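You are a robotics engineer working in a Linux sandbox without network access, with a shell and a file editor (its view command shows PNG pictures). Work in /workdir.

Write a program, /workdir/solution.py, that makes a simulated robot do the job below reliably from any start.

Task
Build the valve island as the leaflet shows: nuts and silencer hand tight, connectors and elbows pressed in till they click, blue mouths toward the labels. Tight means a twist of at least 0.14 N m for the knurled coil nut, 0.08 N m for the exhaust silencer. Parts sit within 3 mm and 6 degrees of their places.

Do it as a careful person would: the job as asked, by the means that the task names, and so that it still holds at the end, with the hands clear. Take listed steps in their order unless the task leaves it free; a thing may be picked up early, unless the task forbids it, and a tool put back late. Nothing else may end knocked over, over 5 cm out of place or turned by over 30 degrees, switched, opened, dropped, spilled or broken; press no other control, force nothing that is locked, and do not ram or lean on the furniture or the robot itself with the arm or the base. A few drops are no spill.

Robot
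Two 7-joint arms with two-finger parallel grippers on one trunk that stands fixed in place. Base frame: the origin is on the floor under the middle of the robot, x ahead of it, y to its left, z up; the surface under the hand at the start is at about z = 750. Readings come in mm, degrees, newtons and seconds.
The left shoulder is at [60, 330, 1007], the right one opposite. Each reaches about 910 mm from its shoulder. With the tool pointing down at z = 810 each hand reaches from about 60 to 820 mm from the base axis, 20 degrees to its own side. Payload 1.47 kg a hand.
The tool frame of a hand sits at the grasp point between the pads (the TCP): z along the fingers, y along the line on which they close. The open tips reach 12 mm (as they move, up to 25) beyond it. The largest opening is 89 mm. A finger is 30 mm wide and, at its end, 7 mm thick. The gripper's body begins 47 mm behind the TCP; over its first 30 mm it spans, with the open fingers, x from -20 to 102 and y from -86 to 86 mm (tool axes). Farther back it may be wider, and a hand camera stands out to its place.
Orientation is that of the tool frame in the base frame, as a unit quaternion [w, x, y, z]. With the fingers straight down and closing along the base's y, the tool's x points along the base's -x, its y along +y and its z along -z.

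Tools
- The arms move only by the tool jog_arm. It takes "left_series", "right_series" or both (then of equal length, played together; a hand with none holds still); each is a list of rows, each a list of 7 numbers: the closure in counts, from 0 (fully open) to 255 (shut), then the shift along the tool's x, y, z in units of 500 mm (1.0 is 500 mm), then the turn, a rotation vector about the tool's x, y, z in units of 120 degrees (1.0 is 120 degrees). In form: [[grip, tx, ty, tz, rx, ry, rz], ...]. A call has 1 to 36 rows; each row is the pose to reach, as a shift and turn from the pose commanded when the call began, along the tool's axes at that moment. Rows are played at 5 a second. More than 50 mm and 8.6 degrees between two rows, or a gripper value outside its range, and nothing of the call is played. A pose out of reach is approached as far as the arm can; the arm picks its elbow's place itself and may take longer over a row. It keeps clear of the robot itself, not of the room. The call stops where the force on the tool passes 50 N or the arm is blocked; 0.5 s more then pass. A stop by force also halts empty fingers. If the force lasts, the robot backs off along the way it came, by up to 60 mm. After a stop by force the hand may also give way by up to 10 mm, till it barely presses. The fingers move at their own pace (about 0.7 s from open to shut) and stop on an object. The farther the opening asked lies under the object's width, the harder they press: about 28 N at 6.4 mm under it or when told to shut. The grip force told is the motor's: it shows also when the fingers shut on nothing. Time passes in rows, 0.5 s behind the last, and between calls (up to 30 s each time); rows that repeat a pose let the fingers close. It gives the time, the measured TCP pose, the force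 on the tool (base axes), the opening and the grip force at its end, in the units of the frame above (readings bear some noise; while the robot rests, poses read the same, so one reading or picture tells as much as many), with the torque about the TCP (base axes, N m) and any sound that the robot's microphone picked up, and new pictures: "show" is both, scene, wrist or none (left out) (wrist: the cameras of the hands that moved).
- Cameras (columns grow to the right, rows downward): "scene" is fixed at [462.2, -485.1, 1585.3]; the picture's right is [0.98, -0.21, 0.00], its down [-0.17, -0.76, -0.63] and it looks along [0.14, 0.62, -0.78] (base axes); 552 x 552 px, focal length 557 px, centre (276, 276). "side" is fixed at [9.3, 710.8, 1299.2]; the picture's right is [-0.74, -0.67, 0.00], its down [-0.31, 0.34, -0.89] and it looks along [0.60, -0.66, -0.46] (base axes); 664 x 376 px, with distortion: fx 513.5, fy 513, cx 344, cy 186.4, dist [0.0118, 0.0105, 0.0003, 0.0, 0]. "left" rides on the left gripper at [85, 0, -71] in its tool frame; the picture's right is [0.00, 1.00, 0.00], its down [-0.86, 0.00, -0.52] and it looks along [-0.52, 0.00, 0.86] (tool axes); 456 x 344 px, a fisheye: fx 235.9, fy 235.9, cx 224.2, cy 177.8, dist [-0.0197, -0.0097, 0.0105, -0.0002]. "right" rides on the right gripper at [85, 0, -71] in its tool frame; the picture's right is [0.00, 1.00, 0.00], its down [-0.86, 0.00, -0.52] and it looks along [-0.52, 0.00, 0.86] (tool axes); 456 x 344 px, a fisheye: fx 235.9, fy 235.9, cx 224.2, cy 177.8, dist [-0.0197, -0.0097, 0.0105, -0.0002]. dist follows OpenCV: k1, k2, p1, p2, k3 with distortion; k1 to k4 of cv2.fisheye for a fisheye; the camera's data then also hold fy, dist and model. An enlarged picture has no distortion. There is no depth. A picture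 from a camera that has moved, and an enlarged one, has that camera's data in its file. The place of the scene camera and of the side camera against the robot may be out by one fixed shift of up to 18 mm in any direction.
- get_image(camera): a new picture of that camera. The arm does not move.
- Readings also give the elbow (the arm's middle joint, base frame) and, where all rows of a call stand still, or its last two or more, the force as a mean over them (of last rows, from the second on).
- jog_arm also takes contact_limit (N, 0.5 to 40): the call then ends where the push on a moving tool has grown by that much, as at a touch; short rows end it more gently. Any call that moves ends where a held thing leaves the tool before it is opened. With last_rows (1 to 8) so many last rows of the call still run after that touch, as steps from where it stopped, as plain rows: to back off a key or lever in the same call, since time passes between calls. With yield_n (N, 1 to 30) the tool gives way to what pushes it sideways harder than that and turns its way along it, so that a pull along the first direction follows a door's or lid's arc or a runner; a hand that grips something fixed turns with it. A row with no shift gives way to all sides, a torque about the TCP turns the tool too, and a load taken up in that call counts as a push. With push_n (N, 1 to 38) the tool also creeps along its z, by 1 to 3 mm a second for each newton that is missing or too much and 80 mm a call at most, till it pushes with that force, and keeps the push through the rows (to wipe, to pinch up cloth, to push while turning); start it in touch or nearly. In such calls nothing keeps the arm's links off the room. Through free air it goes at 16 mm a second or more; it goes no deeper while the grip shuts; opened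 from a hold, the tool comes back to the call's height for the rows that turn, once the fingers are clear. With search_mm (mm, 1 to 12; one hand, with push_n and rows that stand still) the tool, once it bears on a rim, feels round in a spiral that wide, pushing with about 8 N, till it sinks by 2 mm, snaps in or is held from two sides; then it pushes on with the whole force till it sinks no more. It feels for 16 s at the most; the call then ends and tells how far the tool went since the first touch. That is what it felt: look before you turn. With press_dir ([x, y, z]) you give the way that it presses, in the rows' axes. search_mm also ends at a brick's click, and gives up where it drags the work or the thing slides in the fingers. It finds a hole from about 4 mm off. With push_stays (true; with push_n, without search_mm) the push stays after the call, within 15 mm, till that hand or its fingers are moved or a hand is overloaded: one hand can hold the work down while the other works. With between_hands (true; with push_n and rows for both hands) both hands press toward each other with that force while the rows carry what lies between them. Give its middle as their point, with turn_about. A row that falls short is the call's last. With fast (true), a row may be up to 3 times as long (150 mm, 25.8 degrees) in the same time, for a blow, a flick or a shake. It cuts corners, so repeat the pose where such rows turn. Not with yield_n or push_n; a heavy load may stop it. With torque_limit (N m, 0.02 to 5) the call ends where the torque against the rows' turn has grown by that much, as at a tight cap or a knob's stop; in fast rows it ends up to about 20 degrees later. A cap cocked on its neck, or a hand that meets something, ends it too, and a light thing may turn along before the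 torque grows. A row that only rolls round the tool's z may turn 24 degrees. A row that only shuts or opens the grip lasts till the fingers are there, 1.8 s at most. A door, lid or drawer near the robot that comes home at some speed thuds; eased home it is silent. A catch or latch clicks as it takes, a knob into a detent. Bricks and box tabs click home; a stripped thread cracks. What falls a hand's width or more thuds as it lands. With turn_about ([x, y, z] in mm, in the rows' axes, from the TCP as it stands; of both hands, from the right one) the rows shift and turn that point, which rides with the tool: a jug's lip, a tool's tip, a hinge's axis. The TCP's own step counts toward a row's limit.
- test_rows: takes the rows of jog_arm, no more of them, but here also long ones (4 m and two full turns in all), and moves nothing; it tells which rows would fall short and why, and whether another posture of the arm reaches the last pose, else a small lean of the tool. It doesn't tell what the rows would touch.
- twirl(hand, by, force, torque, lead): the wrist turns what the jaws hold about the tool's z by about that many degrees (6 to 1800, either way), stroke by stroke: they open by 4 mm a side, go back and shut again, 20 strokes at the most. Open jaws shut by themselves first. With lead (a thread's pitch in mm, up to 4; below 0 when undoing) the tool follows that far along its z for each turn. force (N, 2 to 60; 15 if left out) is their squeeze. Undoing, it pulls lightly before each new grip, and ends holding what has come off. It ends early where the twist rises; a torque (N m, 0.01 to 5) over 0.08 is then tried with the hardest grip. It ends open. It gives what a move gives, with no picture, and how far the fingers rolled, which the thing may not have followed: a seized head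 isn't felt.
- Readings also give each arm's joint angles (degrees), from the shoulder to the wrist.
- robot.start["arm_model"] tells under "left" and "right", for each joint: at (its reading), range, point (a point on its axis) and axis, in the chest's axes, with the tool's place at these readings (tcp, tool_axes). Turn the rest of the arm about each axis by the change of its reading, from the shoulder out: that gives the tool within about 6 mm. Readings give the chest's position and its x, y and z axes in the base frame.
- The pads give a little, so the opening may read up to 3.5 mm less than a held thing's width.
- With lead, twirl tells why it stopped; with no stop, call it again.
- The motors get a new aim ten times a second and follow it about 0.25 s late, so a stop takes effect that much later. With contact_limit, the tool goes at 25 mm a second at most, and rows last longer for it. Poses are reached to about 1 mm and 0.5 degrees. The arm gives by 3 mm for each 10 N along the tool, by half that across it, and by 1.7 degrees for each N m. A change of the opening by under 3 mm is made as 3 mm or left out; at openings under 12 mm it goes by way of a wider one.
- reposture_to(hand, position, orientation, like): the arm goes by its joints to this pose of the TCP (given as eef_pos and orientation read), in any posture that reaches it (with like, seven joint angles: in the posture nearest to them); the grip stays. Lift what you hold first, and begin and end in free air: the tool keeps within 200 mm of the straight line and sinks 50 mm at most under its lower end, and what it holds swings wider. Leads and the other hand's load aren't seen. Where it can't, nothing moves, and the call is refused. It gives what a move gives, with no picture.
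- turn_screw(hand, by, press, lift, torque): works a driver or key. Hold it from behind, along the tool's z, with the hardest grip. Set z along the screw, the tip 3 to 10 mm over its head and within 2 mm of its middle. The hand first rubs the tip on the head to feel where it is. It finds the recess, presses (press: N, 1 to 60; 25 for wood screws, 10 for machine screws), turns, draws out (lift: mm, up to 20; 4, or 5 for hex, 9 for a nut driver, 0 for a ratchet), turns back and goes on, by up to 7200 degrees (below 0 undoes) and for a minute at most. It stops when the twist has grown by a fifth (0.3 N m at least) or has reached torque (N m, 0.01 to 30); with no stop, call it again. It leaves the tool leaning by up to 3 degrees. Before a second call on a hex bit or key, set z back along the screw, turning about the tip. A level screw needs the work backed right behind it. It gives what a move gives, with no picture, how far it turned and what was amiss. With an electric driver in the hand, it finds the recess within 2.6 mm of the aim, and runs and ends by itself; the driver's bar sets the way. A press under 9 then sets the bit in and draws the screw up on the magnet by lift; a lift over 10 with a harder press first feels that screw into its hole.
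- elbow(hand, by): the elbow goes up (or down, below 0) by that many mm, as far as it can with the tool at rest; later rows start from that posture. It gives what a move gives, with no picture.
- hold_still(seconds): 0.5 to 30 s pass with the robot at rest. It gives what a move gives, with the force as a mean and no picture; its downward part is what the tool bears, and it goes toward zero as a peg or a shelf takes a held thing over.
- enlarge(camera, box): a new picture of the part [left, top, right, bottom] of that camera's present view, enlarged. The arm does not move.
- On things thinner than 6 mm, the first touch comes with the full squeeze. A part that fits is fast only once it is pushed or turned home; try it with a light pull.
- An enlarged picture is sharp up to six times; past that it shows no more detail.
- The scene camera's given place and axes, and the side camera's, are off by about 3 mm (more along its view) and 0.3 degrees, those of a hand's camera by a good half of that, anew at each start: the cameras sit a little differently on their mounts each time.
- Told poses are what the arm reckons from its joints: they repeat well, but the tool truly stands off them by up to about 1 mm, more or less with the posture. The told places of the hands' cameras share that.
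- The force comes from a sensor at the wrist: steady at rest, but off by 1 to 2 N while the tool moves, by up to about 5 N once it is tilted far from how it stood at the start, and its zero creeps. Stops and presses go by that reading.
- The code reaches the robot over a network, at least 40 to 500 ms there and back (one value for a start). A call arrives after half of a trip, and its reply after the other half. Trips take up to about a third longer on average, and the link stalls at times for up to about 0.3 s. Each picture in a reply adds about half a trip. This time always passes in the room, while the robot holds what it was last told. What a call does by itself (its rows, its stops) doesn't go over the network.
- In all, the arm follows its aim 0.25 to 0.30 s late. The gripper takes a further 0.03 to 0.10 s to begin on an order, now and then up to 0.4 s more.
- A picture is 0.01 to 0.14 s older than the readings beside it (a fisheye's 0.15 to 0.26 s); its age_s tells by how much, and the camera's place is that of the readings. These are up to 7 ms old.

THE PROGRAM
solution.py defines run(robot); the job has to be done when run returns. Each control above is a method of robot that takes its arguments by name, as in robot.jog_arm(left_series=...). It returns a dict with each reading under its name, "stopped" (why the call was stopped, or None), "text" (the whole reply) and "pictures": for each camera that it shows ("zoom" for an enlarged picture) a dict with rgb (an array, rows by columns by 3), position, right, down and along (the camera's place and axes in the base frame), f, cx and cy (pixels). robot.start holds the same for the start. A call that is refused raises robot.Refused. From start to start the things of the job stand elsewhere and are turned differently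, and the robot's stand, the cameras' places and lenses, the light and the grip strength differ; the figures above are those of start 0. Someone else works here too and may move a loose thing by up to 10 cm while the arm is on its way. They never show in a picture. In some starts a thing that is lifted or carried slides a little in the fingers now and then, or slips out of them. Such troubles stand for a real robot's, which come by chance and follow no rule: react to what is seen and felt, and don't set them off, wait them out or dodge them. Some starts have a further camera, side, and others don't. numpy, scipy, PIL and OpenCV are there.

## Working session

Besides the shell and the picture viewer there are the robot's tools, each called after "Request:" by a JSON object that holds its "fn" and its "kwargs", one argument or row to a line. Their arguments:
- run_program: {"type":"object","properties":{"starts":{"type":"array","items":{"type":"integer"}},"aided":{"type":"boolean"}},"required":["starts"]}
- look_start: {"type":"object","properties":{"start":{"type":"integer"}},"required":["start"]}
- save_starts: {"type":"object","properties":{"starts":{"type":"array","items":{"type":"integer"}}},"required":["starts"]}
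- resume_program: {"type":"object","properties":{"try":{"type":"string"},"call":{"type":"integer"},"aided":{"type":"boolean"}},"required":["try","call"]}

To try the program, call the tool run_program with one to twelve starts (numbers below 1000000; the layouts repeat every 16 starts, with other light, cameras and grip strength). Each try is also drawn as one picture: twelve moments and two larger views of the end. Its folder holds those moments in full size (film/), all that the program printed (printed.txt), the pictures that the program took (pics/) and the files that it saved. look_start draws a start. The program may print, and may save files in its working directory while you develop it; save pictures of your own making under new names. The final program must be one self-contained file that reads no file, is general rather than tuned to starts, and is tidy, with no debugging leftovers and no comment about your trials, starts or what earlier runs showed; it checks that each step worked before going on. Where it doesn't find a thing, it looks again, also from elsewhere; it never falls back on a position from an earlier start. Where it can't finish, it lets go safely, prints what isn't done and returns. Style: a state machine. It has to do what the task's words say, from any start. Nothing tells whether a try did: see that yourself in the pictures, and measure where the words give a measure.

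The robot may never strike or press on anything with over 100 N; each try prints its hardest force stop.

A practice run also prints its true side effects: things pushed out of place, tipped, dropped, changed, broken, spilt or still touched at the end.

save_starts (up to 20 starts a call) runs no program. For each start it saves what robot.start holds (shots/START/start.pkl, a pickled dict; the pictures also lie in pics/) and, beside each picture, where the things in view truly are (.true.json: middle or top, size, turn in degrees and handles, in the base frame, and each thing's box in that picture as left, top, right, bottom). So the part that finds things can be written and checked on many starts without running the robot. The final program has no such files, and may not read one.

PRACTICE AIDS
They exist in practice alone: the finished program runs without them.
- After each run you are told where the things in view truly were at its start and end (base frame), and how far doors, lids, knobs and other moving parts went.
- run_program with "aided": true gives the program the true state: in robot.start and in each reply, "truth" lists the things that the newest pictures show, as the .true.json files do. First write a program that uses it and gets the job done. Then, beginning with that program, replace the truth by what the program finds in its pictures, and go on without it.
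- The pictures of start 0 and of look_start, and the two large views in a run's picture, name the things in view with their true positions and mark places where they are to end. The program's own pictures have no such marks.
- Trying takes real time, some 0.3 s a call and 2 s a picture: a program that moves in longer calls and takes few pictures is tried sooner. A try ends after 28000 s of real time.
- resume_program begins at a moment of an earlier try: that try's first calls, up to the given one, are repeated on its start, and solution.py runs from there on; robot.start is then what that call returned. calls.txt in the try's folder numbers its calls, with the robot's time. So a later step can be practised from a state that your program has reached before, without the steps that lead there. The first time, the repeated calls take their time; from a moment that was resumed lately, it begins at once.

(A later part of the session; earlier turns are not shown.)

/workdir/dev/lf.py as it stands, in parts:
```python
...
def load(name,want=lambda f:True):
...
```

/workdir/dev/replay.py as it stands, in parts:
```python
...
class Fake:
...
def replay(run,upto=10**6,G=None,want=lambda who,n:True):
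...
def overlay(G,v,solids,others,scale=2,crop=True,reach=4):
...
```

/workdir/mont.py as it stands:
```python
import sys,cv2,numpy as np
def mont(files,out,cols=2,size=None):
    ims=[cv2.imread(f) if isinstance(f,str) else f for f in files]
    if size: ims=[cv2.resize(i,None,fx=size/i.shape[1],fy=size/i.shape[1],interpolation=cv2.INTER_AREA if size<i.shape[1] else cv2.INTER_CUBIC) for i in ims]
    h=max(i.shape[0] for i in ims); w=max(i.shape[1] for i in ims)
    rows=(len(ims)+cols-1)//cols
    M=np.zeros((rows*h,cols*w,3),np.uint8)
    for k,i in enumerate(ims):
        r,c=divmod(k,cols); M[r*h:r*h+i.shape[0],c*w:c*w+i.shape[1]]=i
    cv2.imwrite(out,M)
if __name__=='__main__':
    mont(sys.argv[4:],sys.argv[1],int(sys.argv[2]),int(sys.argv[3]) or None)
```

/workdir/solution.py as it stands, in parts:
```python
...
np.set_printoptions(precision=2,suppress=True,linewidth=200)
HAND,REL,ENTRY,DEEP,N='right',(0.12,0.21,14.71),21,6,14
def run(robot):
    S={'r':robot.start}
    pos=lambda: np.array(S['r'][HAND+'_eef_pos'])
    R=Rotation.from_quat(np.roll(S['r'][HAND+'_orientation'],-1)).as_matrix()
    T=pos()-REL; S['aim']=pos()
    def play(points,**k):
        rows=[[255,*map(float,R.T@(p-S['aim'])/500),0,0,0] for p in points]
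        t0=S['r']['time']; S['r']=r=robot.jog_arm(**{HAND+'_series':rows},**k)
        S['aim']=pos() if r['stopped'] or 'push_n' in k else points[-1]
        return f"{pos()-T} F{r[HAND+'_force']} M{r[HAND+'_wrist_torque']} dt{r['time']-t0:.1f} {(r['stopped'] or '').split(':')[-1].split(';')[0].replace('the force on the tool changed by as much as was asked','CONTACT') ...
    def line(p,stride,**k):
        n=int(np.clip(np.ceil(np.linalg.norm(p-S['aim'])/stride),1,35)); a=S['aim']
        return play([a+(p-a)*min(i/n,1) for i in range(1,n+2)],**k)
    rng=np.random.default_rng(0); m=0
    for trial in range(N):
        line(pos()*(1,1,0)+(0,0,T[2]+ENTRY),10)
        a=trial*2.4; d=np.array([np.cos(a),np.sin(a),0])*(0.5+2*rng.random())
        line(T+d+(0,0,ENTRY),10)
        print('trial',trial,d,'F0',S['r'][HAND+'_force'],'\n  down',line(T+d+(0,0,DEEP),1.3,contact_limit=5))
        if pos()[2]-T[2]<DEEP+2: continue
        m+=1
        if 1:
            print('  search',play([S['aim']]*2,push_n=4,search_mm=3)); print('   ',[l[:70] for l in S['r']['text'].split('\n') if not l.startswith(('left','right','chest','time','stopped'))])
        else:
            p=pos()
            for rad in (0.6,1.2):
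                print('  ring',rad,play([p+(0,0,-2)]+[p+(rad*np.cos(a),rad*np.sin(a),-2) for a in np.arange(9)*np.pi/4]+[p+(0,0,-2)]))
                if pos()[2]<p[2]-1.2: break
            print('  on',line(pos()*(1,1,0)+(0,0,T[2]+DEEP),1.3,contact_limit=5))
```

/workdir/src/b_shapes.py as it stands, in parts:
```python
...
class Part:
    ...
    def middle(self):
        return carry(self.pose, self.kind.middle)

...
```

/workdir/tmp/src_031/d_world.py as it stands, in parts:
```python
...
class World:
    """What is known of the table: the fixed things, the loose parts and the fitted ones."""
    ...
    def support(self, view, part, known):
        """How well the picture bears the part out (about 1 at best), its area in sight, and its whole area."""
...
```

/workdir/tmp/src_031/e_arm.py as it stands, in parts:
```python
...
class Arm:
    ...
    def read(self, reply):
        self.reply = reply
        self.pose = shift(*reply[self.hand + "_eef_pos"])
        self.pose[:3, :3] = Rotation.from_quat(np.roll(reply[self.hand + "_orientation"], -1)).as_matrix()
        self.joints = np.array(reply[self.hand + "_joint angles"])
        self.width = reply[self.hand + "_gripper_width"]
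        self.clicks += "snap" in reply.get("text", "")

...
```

Request:
{"fn": "resume_program", "kwargs": {
  "try": "031_start10",
  "call": 800,
  "aided": true
}}

```text
start 10: the program ran to its end; ended at 1699 s after 56 calls; force stops 0; side effects: vi elbow1 is still touched; picture: runs/033_start10/film.png
truly, at the start (base frame, mm): valve coil middle [369.0, 92.0, 765.0], turned -103.0 degrees; valve coil middle [608.0, 240.0, 765.0], turned 74.0 degrees; valve coil middle [392.0, -21.0, 765.0], turned 170.0 degrees; valve coil middle [300.0, 156.0, 765.0], turned 65.0 degrees; knurled coil nut middle [435.0, 64.0, 756.0], turned -63.0 degrees; knurled coil nut middle [455.0, -44.0, 756.0], turned 32.0 degrees; knurled coil nut middle [652.0, 183.0, 756.0], turned -169.0 degrees; knurled coil nut middle [687.0, 112.0, 756.0], turned -25.0 degrees; coil connector middle [499.0, -189.0, 761.0], turned -135.0 degrees; coil connector middle [400.0, -173.0, 761.0], turned 118.0 degrees; coil connector middle [750.0, -63.0, 761.0], turned 86.0 degrees; coil connector middle [599.0, -343.0, 761.0], turned -96.0 degrees; air elbow middle [743.0, 44.0, 757.0], turned 170.0 degrees; air elbow middle [473.0, -269.0, 757.0], turned 84.0 degrees; air elbow middle [461.0, -124.0, 757.0], turned -149.0 degrees; air elbow middle [643.0, -184.0, 757.0], turned 164.0 degrees
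truly, at the end (base frame, mm): valve coil middle [578.0, 62.0, 797.0], turned -90.0 degrees; valve coil middle [577.0, 17.0, 797.0], turned -90.0 degrees; valve coil middle [577.0, -73.0, 797.0], turned -90.0 degrees; valve coil middle [577.0, -28.0, 797.0], turned -91.0 degrees; knurled coil nut middle [562.0, 17.0, 818.0], turned -42.0 degrees; knurled coil nut middle [562.0, 62.0, 818.0], turned 80.0 degrees; knurled coil nut middle [562.0, -73.0, 818.0], turned 169.0 degrees; knurled coil nut middle [562.0, -28.0, 818.0], turned -43.0 degrees; coil connector middle [593.0, 17.0, 808.0], turned 90.0 degrees; coil connector middle [594.0, 62.0, 807.0], turned -90.0 degrees; coil connector middle [593.0, -73.0, 807.0], turned -90.0 degrees; coil connector middle [593.0, -28.0, 807.0], turned 89.0 degrees; air elbow middle [523.0, 60.0, 790.0], turned -78.0 degrees; air elbow middle [473.0, -269.0, 757.0], turned 84.0 degrees; air elbow middle [461.0, -124.0, 757.0], turned -149.0 degrees; air elbow middle [643.0, -184.0, 757.0], turned 164.0 degrees
[-0.27, 0.31, -0.04] dt18.0 
    ['the right tool went since the first touch: [-0.6, 1.1, -0.1]']
trial 6 [-0.45  1.65  0.  ] F0 [1.6, -5.1, -0.5] 
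  down [-0.18  0.51 15.71] F[2.6, -0.2, -1.1] M[-0.06, 0.16, -0.02] dt1.6  CONTACT
  search [-1.48 -1.49 14.91] F[1.7, 1.1, 0.5] M[-0.05, 0.21, -0.02] dt5.9  it sank and bears again, or is held from two sides
    ['the right tool went since the first touch: [-1.4, -1.8, 0.1]']
trial 7 [-0.9  -1.74  0.  ] F0 [-0.4, 0.3, -0.2] 
  down [-1.18 -1.49 14.91] F[0.8, 0.8, 0.1] M[-0.02, 0.27, -0.01] dt2.4  CONTACT
  search [-1.28 -1.99 14.91] F[1.9, 1.2, 0.2] M[-0.04, 0.21, -0.01] dt5.4  it sank and bears again, or is held from two sides
    ['the right tool went since the first touch: [-0.1, -0.6, 0.1]']
trial 8 [1.49 0.54 0.  ] F0 [-1.6, -3.2, 0.7] 
  down [ 0.12 -0.89 18.01] F[-0.3, -2.0, 0.6] M[-0.13, 0.33, -0.02] dt1.6  CONTACT
  search [-0.28 -1.19 15.11] F[2.9, 1.5, 0.1] M[0.0, 0.18, -0.01] dt6.5  it sank and bears again, or is held from two sides
    ['the right tool went since the first touch: [0.0, 0.0, -1.9]']
trial 9 [-2.19  0.9   0.  ] F0 [3.4, -1.8, -0.4] 
  down [-1.28 -0.89 17.31] F[4.0, -0.6, -1.4] M[-0.07, 0.11, -0.03] dt1.8  CONTACT
  search [-1.28 -1.89 14.91] F[2.4, -0.1, 0.2] M[-0.07, 0.16, -0.01] dt5.5  it sank and bears again, or is held from two sides
    ['the right tool went since the first touch: [0.0, -1.2, 0.1]']
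trial 10 [ 0.9  -1.93  0.  ] F0 [-1.6, -1.2, 0.3] 
  down [-0.18 -1.79 15.11] F[0.8, 0.2, -0.6] M[-0.06, 0.24, 0.0] dt2.2  CONTACT
  search [ 0.22 -2.79 14.91] F[-3.0, 7.1, 3.6] M[0.16, 0.34, 0.03] dt17.3 
    ['the right tool went since the first touch: [0.1, -1.0, 0.0]']
trial 11 [0.15 0.48 0.  ] F0 [-0.6, 5.0, -1.4] 
  down [-0.28 -2.59 17.51] F[1.1, 1.0, -0.2] M[0.01, 0.16, -0.01] dt1.5  CONTACT
  search [-0.18 -2.19 14.61] F[-0.9, -1.5, 7.1] M[-0.07, 0.23, -0.02] dt17.6 
    ['the right tool went since the first touch: [0.0, 0.1, -0.1]']
trial 12 [-1.92 -1.11  0.  ] F0 [3.8, 0.4, -0.4] 
  down [-0.78 -1.99 14.91] F[3.9, 0.1, 0.4] M[-0.02, 0.1, -0.02] dt2.0  CONTACT
  search [ 0.52 -2.29 14.81] F[-1.8, 2.4, 5.3] M[0.05, 0.26, 0.0] dt17.3 
    ['the right tool went since the first touch: [1.4, -0.3, -0.1]']
trial 13 [ 0.55 -0.12  0.  ] F0 [-0.8, 2.4, -0.5] 
  down [ 0.92 -2.19 14.81] F[-1.6, 0.8, 1.3] M[0.03, 0.23, -0.01] dt2.1  CONTACT
  search [ 0.52 -1.69 14.71] F[-1.0, 2.1, 4.4] M[0.05, 0.24, -0.01] dt17.3 
    ['the right tool went since the first touch: [-0.3, 0.5, 0.0]']
```

```bash
cd /workdir; cut -c1-200 runs/033_start10/printed.txt
```

```text
trial 0 [1.77 0.   0.  ] F0 [-0.4, 0.8, 0.0] 
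  down [ 0.22  0.11 15.81] F[-0.5, 1.2, -1.4] M[-0.09, 0.2, -0.02] dt1.4  CONTACT
  search [-1.38  0.21 15.01] F[-1.0, -3.6, 4.8] M[-0.2, 0.34, -0.05] dt17.6 
    ['the right tool went since the first touch: [-1.8, 0.0, 0.0]']
trial 1 [-0.77  0.7   0.  ] F0 [1.6, -2.1, -3.2] 
  down [-1.48  0.21 15.51] F[0.8, -2.3, 0.2] M[-0.17, 0.29, -0.04] dt1.5  CONTACT
  search [-1.48  0.61 15.11] F[4.2, 0.4, -2.5] M[-0.09, 0.19, -0.03] dt17.4 
    ['the right tool went since the first touch: [-0.9, -0.5, -0.1]']
trial 2 [ 0.05 -0.58  0.  ] F0 [-2.1, 0.5, 0.5] 
  down [-0.98  0.21 21.11] F[-1.1, 1.0, -0.4] M[-0.04, 0.35, -0.02] dt1.4  CONTACT
  search [-0.78 -0.49 14.91] F[0.8, 0.0, 1.3] M[-0.1, 0.32, -0.02] dt11.3  it sank and bears again, or is held from two sides
    ['the right tool went since the first touch: [0.0, -0.8, -0.5]']
trial 3 [0.32 0.42 0.  ] F0 [0.6, -3.8, 0.8] 
  down [-0.58  0.11 19.31] F[1.1, -2.6, 0.9] M[-0.14, 0.3, -0.03] dt1.5  CONTACT
  search [-1.38 -2.09 14.91] F[2.9, 1.2, 0.6] M[-0.15, 0.23, -0.01] dt15.5  it sank and bears again, or is held from two sides
    ['the right tool went since the first touch: [-0.6, -2.1, -0.7]']
trial 4 [-2.09 -0.37  0.  ] F0 [2.3, -2.0, 0.1] 
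  down [-1.18 -1.89 15.61] F[2.3, -0.6, -0.9] M[-0.13, 0.23, -0.01] dt2.2  CONTACT
  search [-0.88 -1.19 14.91] F[2.3, 1.5, -0.2] M[0.01, 0.23, -0.01] dt12.8  it sank and bears again, or is held from two sides
    ['the right tool went since the first touch: [0.3, 0.5, -0.5]']
trial 5 [ 1.96 -1.25  0.  ] F0 [-1.3, -0.3, 0.4] 
  down [ 0.52 -0.89 17.91] F[-0.2, 1.0, -1.1] M[-0.06, 0.32, -0.01] dt1.5  CONTACT
  search [ 0.02 -0.09 14.81] F[-1.5, -5.4, 6.0] M[-0.27, 0.31, -0.04] dt18.0 
    ['the right tool went since the first touch: [-0.6, 1.1, -0.1]']
trial 6 [-0.45  1.65  0.  ] F0 [1.6, -5.1, -0.5] 
  down [-0.18  0.51 15.71] F[2.6, -0.2, -1.1] M[-0.06, 0.16, -0.02] dt1.6  CONTACT
  search [-1.48 -1.49 14.91] F[1.7, 1.1, 0.5] M[-0.05, 0.21, -0.02] dt5.9  it sank and bears again, or is held from two sides
    ['the right tool went since the first touch: [-1.4, -1.8, 0.1]']
trial 7 [-0.9  -1.74  0.  ] F0 [-0.4, 0.3, -0.2] 
  down [-1.18 -1.49 14.91] F[0.8, 0.8, 0.1] M[-0.02, 0.27, -0.01] dt2.4  CONTACT
  search [-1.28 -1.99 14.91] F[1.9, 1.2, 0.2] M[-0.04, 0.21, -0.01] dt5.4  it sank and bears again, or is held from two sides
    ['the right tool went since the first touch: [-0.1, -0.6, 0.1]']
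trial 8 [1.49 0.54 0.  ] F0 [-1.6, -3.2, 0.7] 
  down [ 0.12 -0.89 18.01] F[-0.3, -2.0, 0.6] M[-0.13, 0.33, -0.02] dt1.6  CONTACT
  search [-0.28 -1.19 15.11] F[2.9, 1.5, 0.1] M[0.0, 0.18, -0.01] dt6.5  it sank and bears again, or is held from two sides
    ['the right tool went since the first touch: [0.0, 0.0, -1.9]']
trial 9 [-2.19  0.9   0.  ] F0 [3.4, -1.8, -0.4] 
  down [-1.28 -0.89 17.31] F[4.0, -0.6, -1.4] M[-0.07, 0.11, -0.03] dt1.8  CONTACT
  search [-1.28 -1.89 14.91] F[2.4, -0.1, 0.2] M[-0.07, 0.16, -0.01] dt5.5  it sank and bears again, or is held from two sides
    ['the right tool went since the first touch: [0.0, -1.2, 0.1]']
trial 10 [ 0.9  -1.93  0.  ] F0 [-1.6, -1.2, 0.3] 
  down [-0.18 -1.79 15.11] F[0.8, 0.2, -0.6] M[-0.06, 0.24, 0.0] dt2.2  CONTACT
  search [ 0.22 -2.79 14.91] F[-3.0, 7.1, 3.6] M[0.16, 0.34, 0.03] dt17.3 
    ['the right tool went since the first touch: [0.1, -1.0, 0.0]']
trial 11 [0.15 0.48 0.  ] F0 [-0.6, 5.0, -1.4] 
  down [-0.28 -2.59 17.51] F[1.1, 1.0, -0.2] M[0.01, 0.16, -0.01] dt1.5  CONTACT
  search [-0.18 -2.19 14.61] F[-0.9, -1.5, 7.1] M[-0.07, 0.23, -0.02] dt17.6 
    ['the right tool went since the first touch: [0.0, 0.1, -0.1]']
trial 12 [-1.92 -1.11  0.  ] F0 [3.8, 0.4, -0.4] 
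  down [-0.78 -1.99 14.91] F[3.9, 0.1, 0.4] M[-0.02, 0.1, -0.02] dt2.0  CONTACT
  search [ 0.52 -2.29 14.81] F[-1.8, 2.4, 5.3] M[0.05, 0.26, 0.0] dt17.3 
    ['the right tool went since the first touch: [1.4, -0.3, -0.1]']
trial 13 [ 0.55 -0.12  0.  ] F0 [-0.8, 2.4, -0.5] 
  down [ 0.92 -2.19 14.81] F[-1.6, 0.8, 1.3] M[0.03, 0.23, -0.01] dt2.1  CONTACT
  search [ 0.52 -1.69 14.71] F[-1.0, 2.1, 4.4] M[0.05, 0.24, -0.01] dt17.3 
    ['the right tool went since the first touch: [-0.3, 0.5, 0.0]']
```

```bash
cd /workdir && sed -i "s/(0.12,0.21,14.71),21,6,14/(0,0,1.2),22,6,8/; s/0.5+2\*rng/0.5+1.5*rng/" solution.py
```

```text
(no output)
```

Request:
{"fn": "resume_program", "kwargs": {
  "try": "031_start10",
  "call": 800,
  "aided": true
}}

```text
start 10: the program ran to its end; ended at 1567 s after 32 calls; force stops 0; side effects: vi elbow1 is still touched; picture: runs/034_start10/film.png
truly, at the start (base frame, mm): valve coil middle [369.0, 92.0, 765.0], turned -103.0 degrees; valve coil middle [608.0, 240.0, 765.0], turned 74.0 degrees; valve coil middle [392.0, -21.0, 765.0], turned 170.0 degrees; valve coil middle [300.0, 156.0, 765.0], turned 65.0 degrees; knurled coil nut middle [435.0, 64.0, 756.0], turned -63.0 degrees; knurled coil nut middle [455.0, -44.0, 756.0], turned 32.0 degrees; knurled coil nut middle [652.0, 183.0, 756.0], turned -169.0 degrees; knurled coil nut middle [687.0, 112.0, 756.0], turned -25.0 degrees; coil connector middle [499.0, -189.0, 761.0], turned -135.0 degrees; coil connector middle [400.0, -173.0, 761.0], turned 118.0 degrees; coil connector middle [750.0, -63.0, 761.0], turned 86.0 degrees; coil connector middle [599.0, -343.0, 761.0], turned -96.0 degrees; air elbow middle [743.0, 44.0, 757.0], turned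 170.0 degrees; air elbow middle [473.0, -269.0, 757.0], turned 84.0 degrees; air elbow middle [461.0, -124.0, 757.0], turned -149.0 degrees; air elbow middle [643.0, -184.0, 757.0], turned 164.0 degrees
truly, at the end (base frame, mm): valve coil middle [577.0, 61.0, 797.0], turned -90.0 degrees; valve coil middle [577.0, 16.0, 797.0], turned -90.0 degrees; valve coil middle [577.0, -74.0, 797.0], turned -90.0 degrees; valve coil middle [577.0, -29.0, 797.0], turned -91.0 degrees; knurled coil nut middle [562.0, 16.0, 818.0], turned -42.0 degrees; knurled coil nut middle [562.0, 61.0, 818.0], turned 80.0 degrees; knurled coil nut middle [562.0, -74.0, 818.0], turned 169.0 degrees; knurled coil nut middle [562.0, -29.0, 818.0], turned -44.0 degrees; coil connector middle [593.0, 16.0, 808.0], turned 90.0 degrees; coil connector middle [593.0, 61.0, 807.0], turned -90.0 degrees; coil connector middle [593.0, -73.0, 807.0], turned -90.0 degrees; coil connector middle [593.0, -29.0, 807.0], turned 90.0 degrees; air elbow middle [523.0, 62.0, 790.0], turned -91.0 degrees; air elbow middle [473.0, -269.0, 757.0], turned 84.0 degrees; air elbow middle [461.0, -124.0, 757.0], turned -149.0 degrees; air elbow middle [643.0, -184.0, 757.0], turned 164.0 degrees
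 -0.2 15.1] F[1.4, 0.5, -0.6] M[-0.07, 0.22, -0.01] dt2.2  CONTACT
  search [0.6 0.5 1.7] F[1.1, 0.1, 0.0] M[-0.05, 0.21, -0.01] dt6.2  it sank and bears again, or is held from two sides
    ['the right tool went since the first touch: [-0.3, 0.6, -13.7]']
trial 1 [-0.67  0.61  0.  ] F0 [1.5, 0.3, -0.7] 
  down [-0.1  0.2  9.6] F[2.6, 0.1, -0.9] M[-0.04, 0.18, -0.01] dt3.1  CONTACT
  search [-0.7 -0.3  1.5] F[1.7, 0.7, 0.4] M[-0.09, 0.24, -0.02] dt16.1  it sank and bears again, or is held from two sides
    ['the right tool went since the first touch: [-0.4, -0.6, 0.0]']
trial 2 [ 0.05 -0.56  0.  ] F0 [1.4, 0.5, -0.6] 
  down [ 0.3 -0.2 14.9] F[1.4, 0.3, -0.6] M[-0.04, 0.24, -0.02] dt2.7  CONTACT
  search [-0.4 -1.1  1.7] F[1.5, 0.8, 0.2] M[-0.07, 0.23, -0.02] dt4.4  it sank and bears again, or is held from two sides
    ['the right tool went since the first touch: [-0.6, -0.8, -13.5]']
trial 3 [0.32 0.42 0.  ] F0 [1.5, 0.2, -0.6] 
  down [ 0.6  0.5 16. ] F[1.2, 0.3, -0.4] M[-0.1, 0.23, -0.01] dt2.5  CONTACT
  search [-0.5 -0.8  1.4] F[1.7, 0.7, 0.2] M[-0.09, 0.25, -0.01] dt5.4  it sank and bears again, or is held from two sides
    ['the right tool went since the first touch: [-1.1, -1.3, -14.5]']
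trial 4 [-1.69 -0.3   0.  ] F0 [1.9, 0.5, -0.4] 
  down [-1.  -0.5 15. ] F[2.1, 0.4, -0.2] M[-0.07, 0.23, -0.02] dt2.4  CONTACT
  search [-0.6 -0.3  1.4] F[1.6, 0.5, 0.1] M[-0.08, 0.24, -0.01] dt4.6  it sank and bears again, or is held from two sides
    ['the right tool went since the first touch: [0.3, 0.1, -13.2]']
trial 5 [ 1.58 -1.    0.  ] F0 [1.6, 0.3, -0.6] 
  down [ 1.8 -0.6 16.2] F[1.3, 0.1, 0.7] M[-0.02, 0.21, -0.02] dt2.4  CONTACT
  search [-0.7  0.   1.5] F[1.2, -0.1, 0.2] M[-0.07, 0.21, -0.02] dt14.5  it sank and bears again, or is held from two sides
    ['the right tool went since the first touch: [-2.4, 0.7, -14.7]']
trial 6 [-0.37  1.36  0.  ] F0 [1.4, 0.4, -0.5] 
  down [ 0.3  1.4 15.6] F[1.3, 0.1, -0.5] M[-0.06, 0.24, -0.02] dt2.6  CONTACT
  search [-0.1 -0.5  1.6] F[1.2, 0.6, 0.0] M[0.0, 0.23, -0.02] dt6.7  it sank and bears again, or is held from two sides
    ['the right tool went since the first touch: [-0.3, -1.8, -14.3]']
trial 7 [-0.73 -1.41  0.  ] F0 [1.3, 0.3, -0.6] 
  down [-0.2 -0.7  8. ] F[2.2, 1.7, -0.8] M[-0.03, 0.19, -0.02] dt3.3  CONTACT
  search [ 0.2 -0.1  1.3] F[0.9, -1.0, 0.8] M[-0.09, 0.24, -0.02] dt11.2  it sank and bears again, or is held from two sides
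    ['the right tool went since the first touch: [0.6, 0.4, 0.0]']
```

```bash
cd /workdir; head -c 2500 runs/034_start10/printed.txt
```

```text
trial 0 [1.46 0.   0.  ] F0 [1.4, 0.5, -0.7] 
  down [ 0.8 -0.2 15.1] F[1.4, 0.5, -0.6] M[-0.07, 0.22, -0.01] dt2.2  CONTACT
  search [0.6 0.5 1.7] F[1.1, 0.1, 0.0] M[-0.05, 0.21, -0.01] dt6.2  it sank and bears again, or is held from two sides
    ['the right tool went since the first touch: [-0.3, 0.6, -13.7]']
trial 1 [-0.67  0.61  0.  ] F0 [1.5, 0.3, -0.7] 
  down [-0.1  0.2  9.6] F[2.6, 0.1, -0.9] M[-0.04, 0.18, -0.01] dt3.1  CONTACT
  search [-0.7 -0.3  1.5] F[1.7, 0.7, 0.4] M[-0.09, 0.24, -0.02] dt16.1  it sank and bears again, or is held from two sides
    ['the right tool went since the first touch: [-0.4, -0.6, 0.0]']
trial 2 [ 0.05 -0.56  0.  ] F0 [1.4, 0.5, -0.6] 
  down [ 0.3 -0.2 14.9] F[1.4, 0.3, -0.6] M[-0.04, 0.24, -0.02] dt2.7  CONTACT
  search [-0.4 -1.1  1.7] F[1.5, 0.8, 0.2] M[-0.07, 0.23, -0.02] dt4.4  it sank and bears again, or is held from two sides
    ['the right tool went since the first touch: [-0.6, -0.8, -13.5]']
trial 3 [0.32 0.42 0.  ] F0 [1.5, 0.2, -0.6] 
  down [ 0.6  0.5 16. ] F[1.2, 0.3, -0.4] M[-0.1, 0.23, -0.01] dt2.5  CONTACT
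  search [-0.5 -0.8  1.4] F[1.7, 0.7, 0.2] M[-0.09, 0.25, -0.01] dt5.4  it sank and bears again, or is held from two sides
    ['the right tool went since the first touch: [-1.1, -1.3, -14.5]']
trial 4 [-1.69 -0.3   0.  ] F0 [1.9, 0.5, -0.4] 
  down [-1.  -0.5 15. ] F[2.1, 0.4, -0.2] M[-0.07, 0.23, -0.02] dt2.4  CONTACT
  search [-0.6 -0.3  1.4] F[1.6, 0.5, 0.1] M[-0.08, 0.24, -0.01] dt4.6  it sank and bears again, or is held from two sides
    ['the right tool went since the first touch: [0.3, 0.1, -13.2]']
trial 5 [ 1.58 -1.    0.  ] F0 [1.6, 0.3, -0.6] 
  down [ 1.8 -0.6 16.2] F[1.3, 0.1, 0.7] M[-0.02, 0.21, -0.02] dt2.4  CONTACT
  search [-0.7  0.   1.5] F[1.2, -0.1, 0.2] M[-0.07, 0.21, -0.02] dt14.5  it sank and bears again, or is held from two sides
    ['the right tool went since the first touch: [-2.4, 0.7, -14.7]']
trial 6 [-0.37  1.36  0.  ] F0 [1.4, 0.4, -0.5] 
  down [ 0.3  1.4 15.6] F[1.3, 0.1, -0.5] M[-0.06, 0.24, -0.02] dt2.6  CONTACT
  search [-0.1 -0.5  1.6] F[1.2, 0.6, 0.0] M[0.0, 0.23, -0.02] dt6.7  it sank and bears again, or is held from two sides
    ['the right tool went since the first touch: [-0.3, -1.8, -14.3]']
trial 7 [-0.73 -1.41  0.  ] F0 [1.3, 0.3, -0.6] 
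  down [-0.2 -0.7  8. ] F[2.2, 1.7, -0.8] M[-0.03, 0.19, -0.02] dt3.3  CONTACT
  search [ 0.2 -0.1  1.3] F[0.9, -1.0, 0.8] M[-0.09, 0.24, -0.02] dt11.2  it sank and bears again, or is held from two sides
    ['the
```

```bash
cd /workdir && grep -n -E "247|^search|^survey|^calibrate" runs/031_start10/log.txt | grep -v "^[0-9]*:    #" | cut -c1-700 | head -20
cat > tmp/t5.py <<'EOF'
exec(open('/workdir/dev/replay.py').read())
G=globals(); name=sys.argv[1]
d=glob.glob(f'/workdir/runs/{name}*')[0]; os.chdir('/workdir/tmp')
exec(compile(open(d+'/solution.py').read(),d+'/solution.py','exec'),G)
ims=[]
_id=World.identify
def identify(s,view,pixel,kinds,known,*a):
    p=_id(s,view,pixel,kinds,known,*a)
    if p and p.middle[0]<275:
        print(SPY.n,p.kind.name,p.middle,s.support(view,p,known),fit(p.kind.solids,p.pose,[view],known,LEVEL)[1]); ims.append(overlay(G,view,p.solids,known,1,crop=False))
        if len(ims)==4: raise Done
    return p
World.identify=identify
try: run(Fake(d,10**6))
except Done: pass
ims.append(np.uint8(np.dstack([JOB.world.table*255,(JOB.world.ground-750),JOB.world.table*0])))
mont(ims,'/workdir/tmp/m.png',3,500)
EOF
python3 tmp/t5.py 031_start10
```

```text
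1:survey t0 cpu0  
12:calibrate t42 cpu15  
644:search t980 cpu43  
658:    [559.6  60.9 781.6] [679.  -92.6 772.1] [('connector', [399, -176, 761]), ('elbow', [473, -271, 757]), ('connector', [752, -63, 761]), ('elbow', [642, -185, 757]), ('connector', [599, -343, 761]), ('elbow', [742, 45, 757]), ('elbow', [461, -126, 757]), ('connector', [564, -261, 761]), ('elbow', [247, 40, 765])]
1048:reach t1494 cpu77 left elbow [247.3  40.1 764.5] up[0. 1. 0.] -> hole [ 679.8 -134.8  765.5] pen0 
1120:search t1603 cpu86  
1138:search t1669 cpu99  
1152:search t1734 cpu111  
1166:search t1797 cpu127  
1180:search t1863 cpu137  
1194:search t1926 cpu149  
1208:search t1990 cpu162  
grasp: the part isn't held as it should be
569 elbow [247.3  40.1 764.5] (np.float64(0.6897323608398438), np.float64(607.6122675619835), np.float64(967.6787964876032)) 0.0
925 elbow [244.1  42.2 764.5] (np.float64(0.8450610130620758), np.float64(497.3418930785124), np.float64(913.6688171487602)) 0.0
966 elbow [245.4   5.8 764.5] (np.float64(0.8989919795010385), np.float64(744.887631714876), np.float64(948.5502621384297)) 0.2178465873003006
1007 elbow [249.6  41.9 764.5] (np.float64(0.6328405780852028), np.float64(717.8826420454545), np.float64(989.0577466425619)) 0.5686490535736084
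```

View /workdir/tmp/m.png

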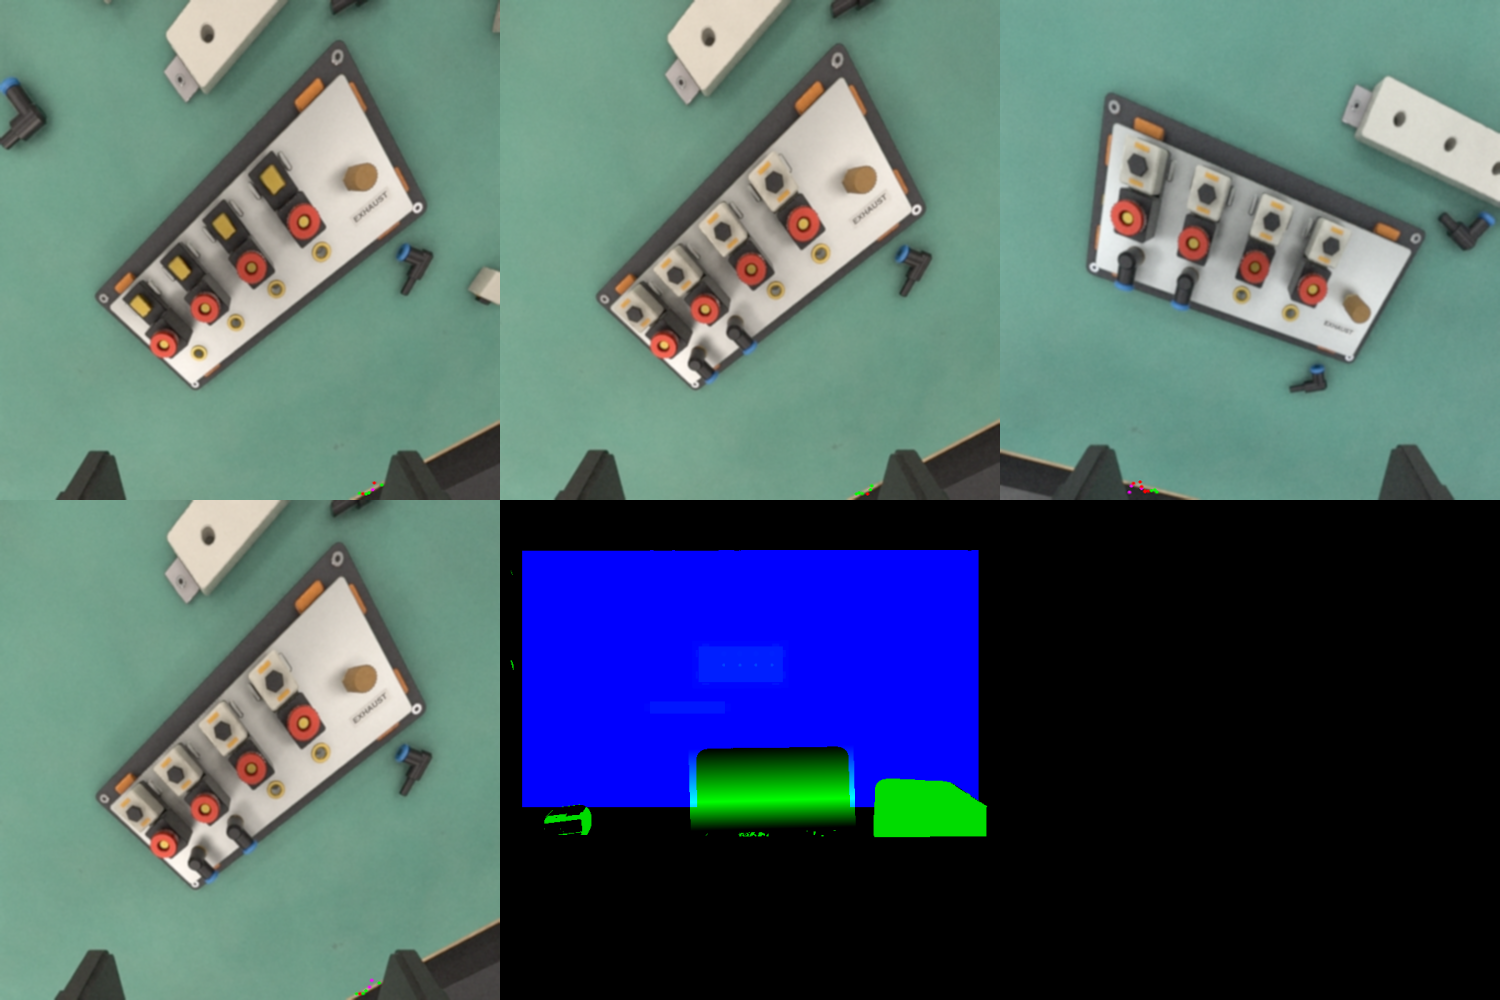

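```bash
cd /workdir && grep -h -o "stopped.*" runs/031_start0/calls.txt 2>/dev/null | head -3; python3 - <<'EOF'
import pickle,collections,re
c=collections.Counter()
for r in('031_start0','031_start10'):
    f=open(f'runs/{r}/replies.pkl','rb')
    while 1:
        try: x=pickle.load(f)
        except EOFError: break
        if isinstance(x,dict) and x.get('stopped'): c[re.sub(r'\d+|left|right','',x['stopped'])]+=1
        if isinstance(x,dict):
            for l in x.get('text','').split('\n'):
                if 'heard' in l: c[re.sub(r'[\d.]+','',l)]+=1
for k,v in c.items(): print(v,k)
EOF
```

```text
50 stopped in row  ( hand): the force on the tool changed by as much as was asked; the commanded pose now lies on the row's line, as far along as the tool got
20 stopped in row  ( hand): the torque grew by the amount asked; the commanded pose is now the measured one
14 heard: snap
```

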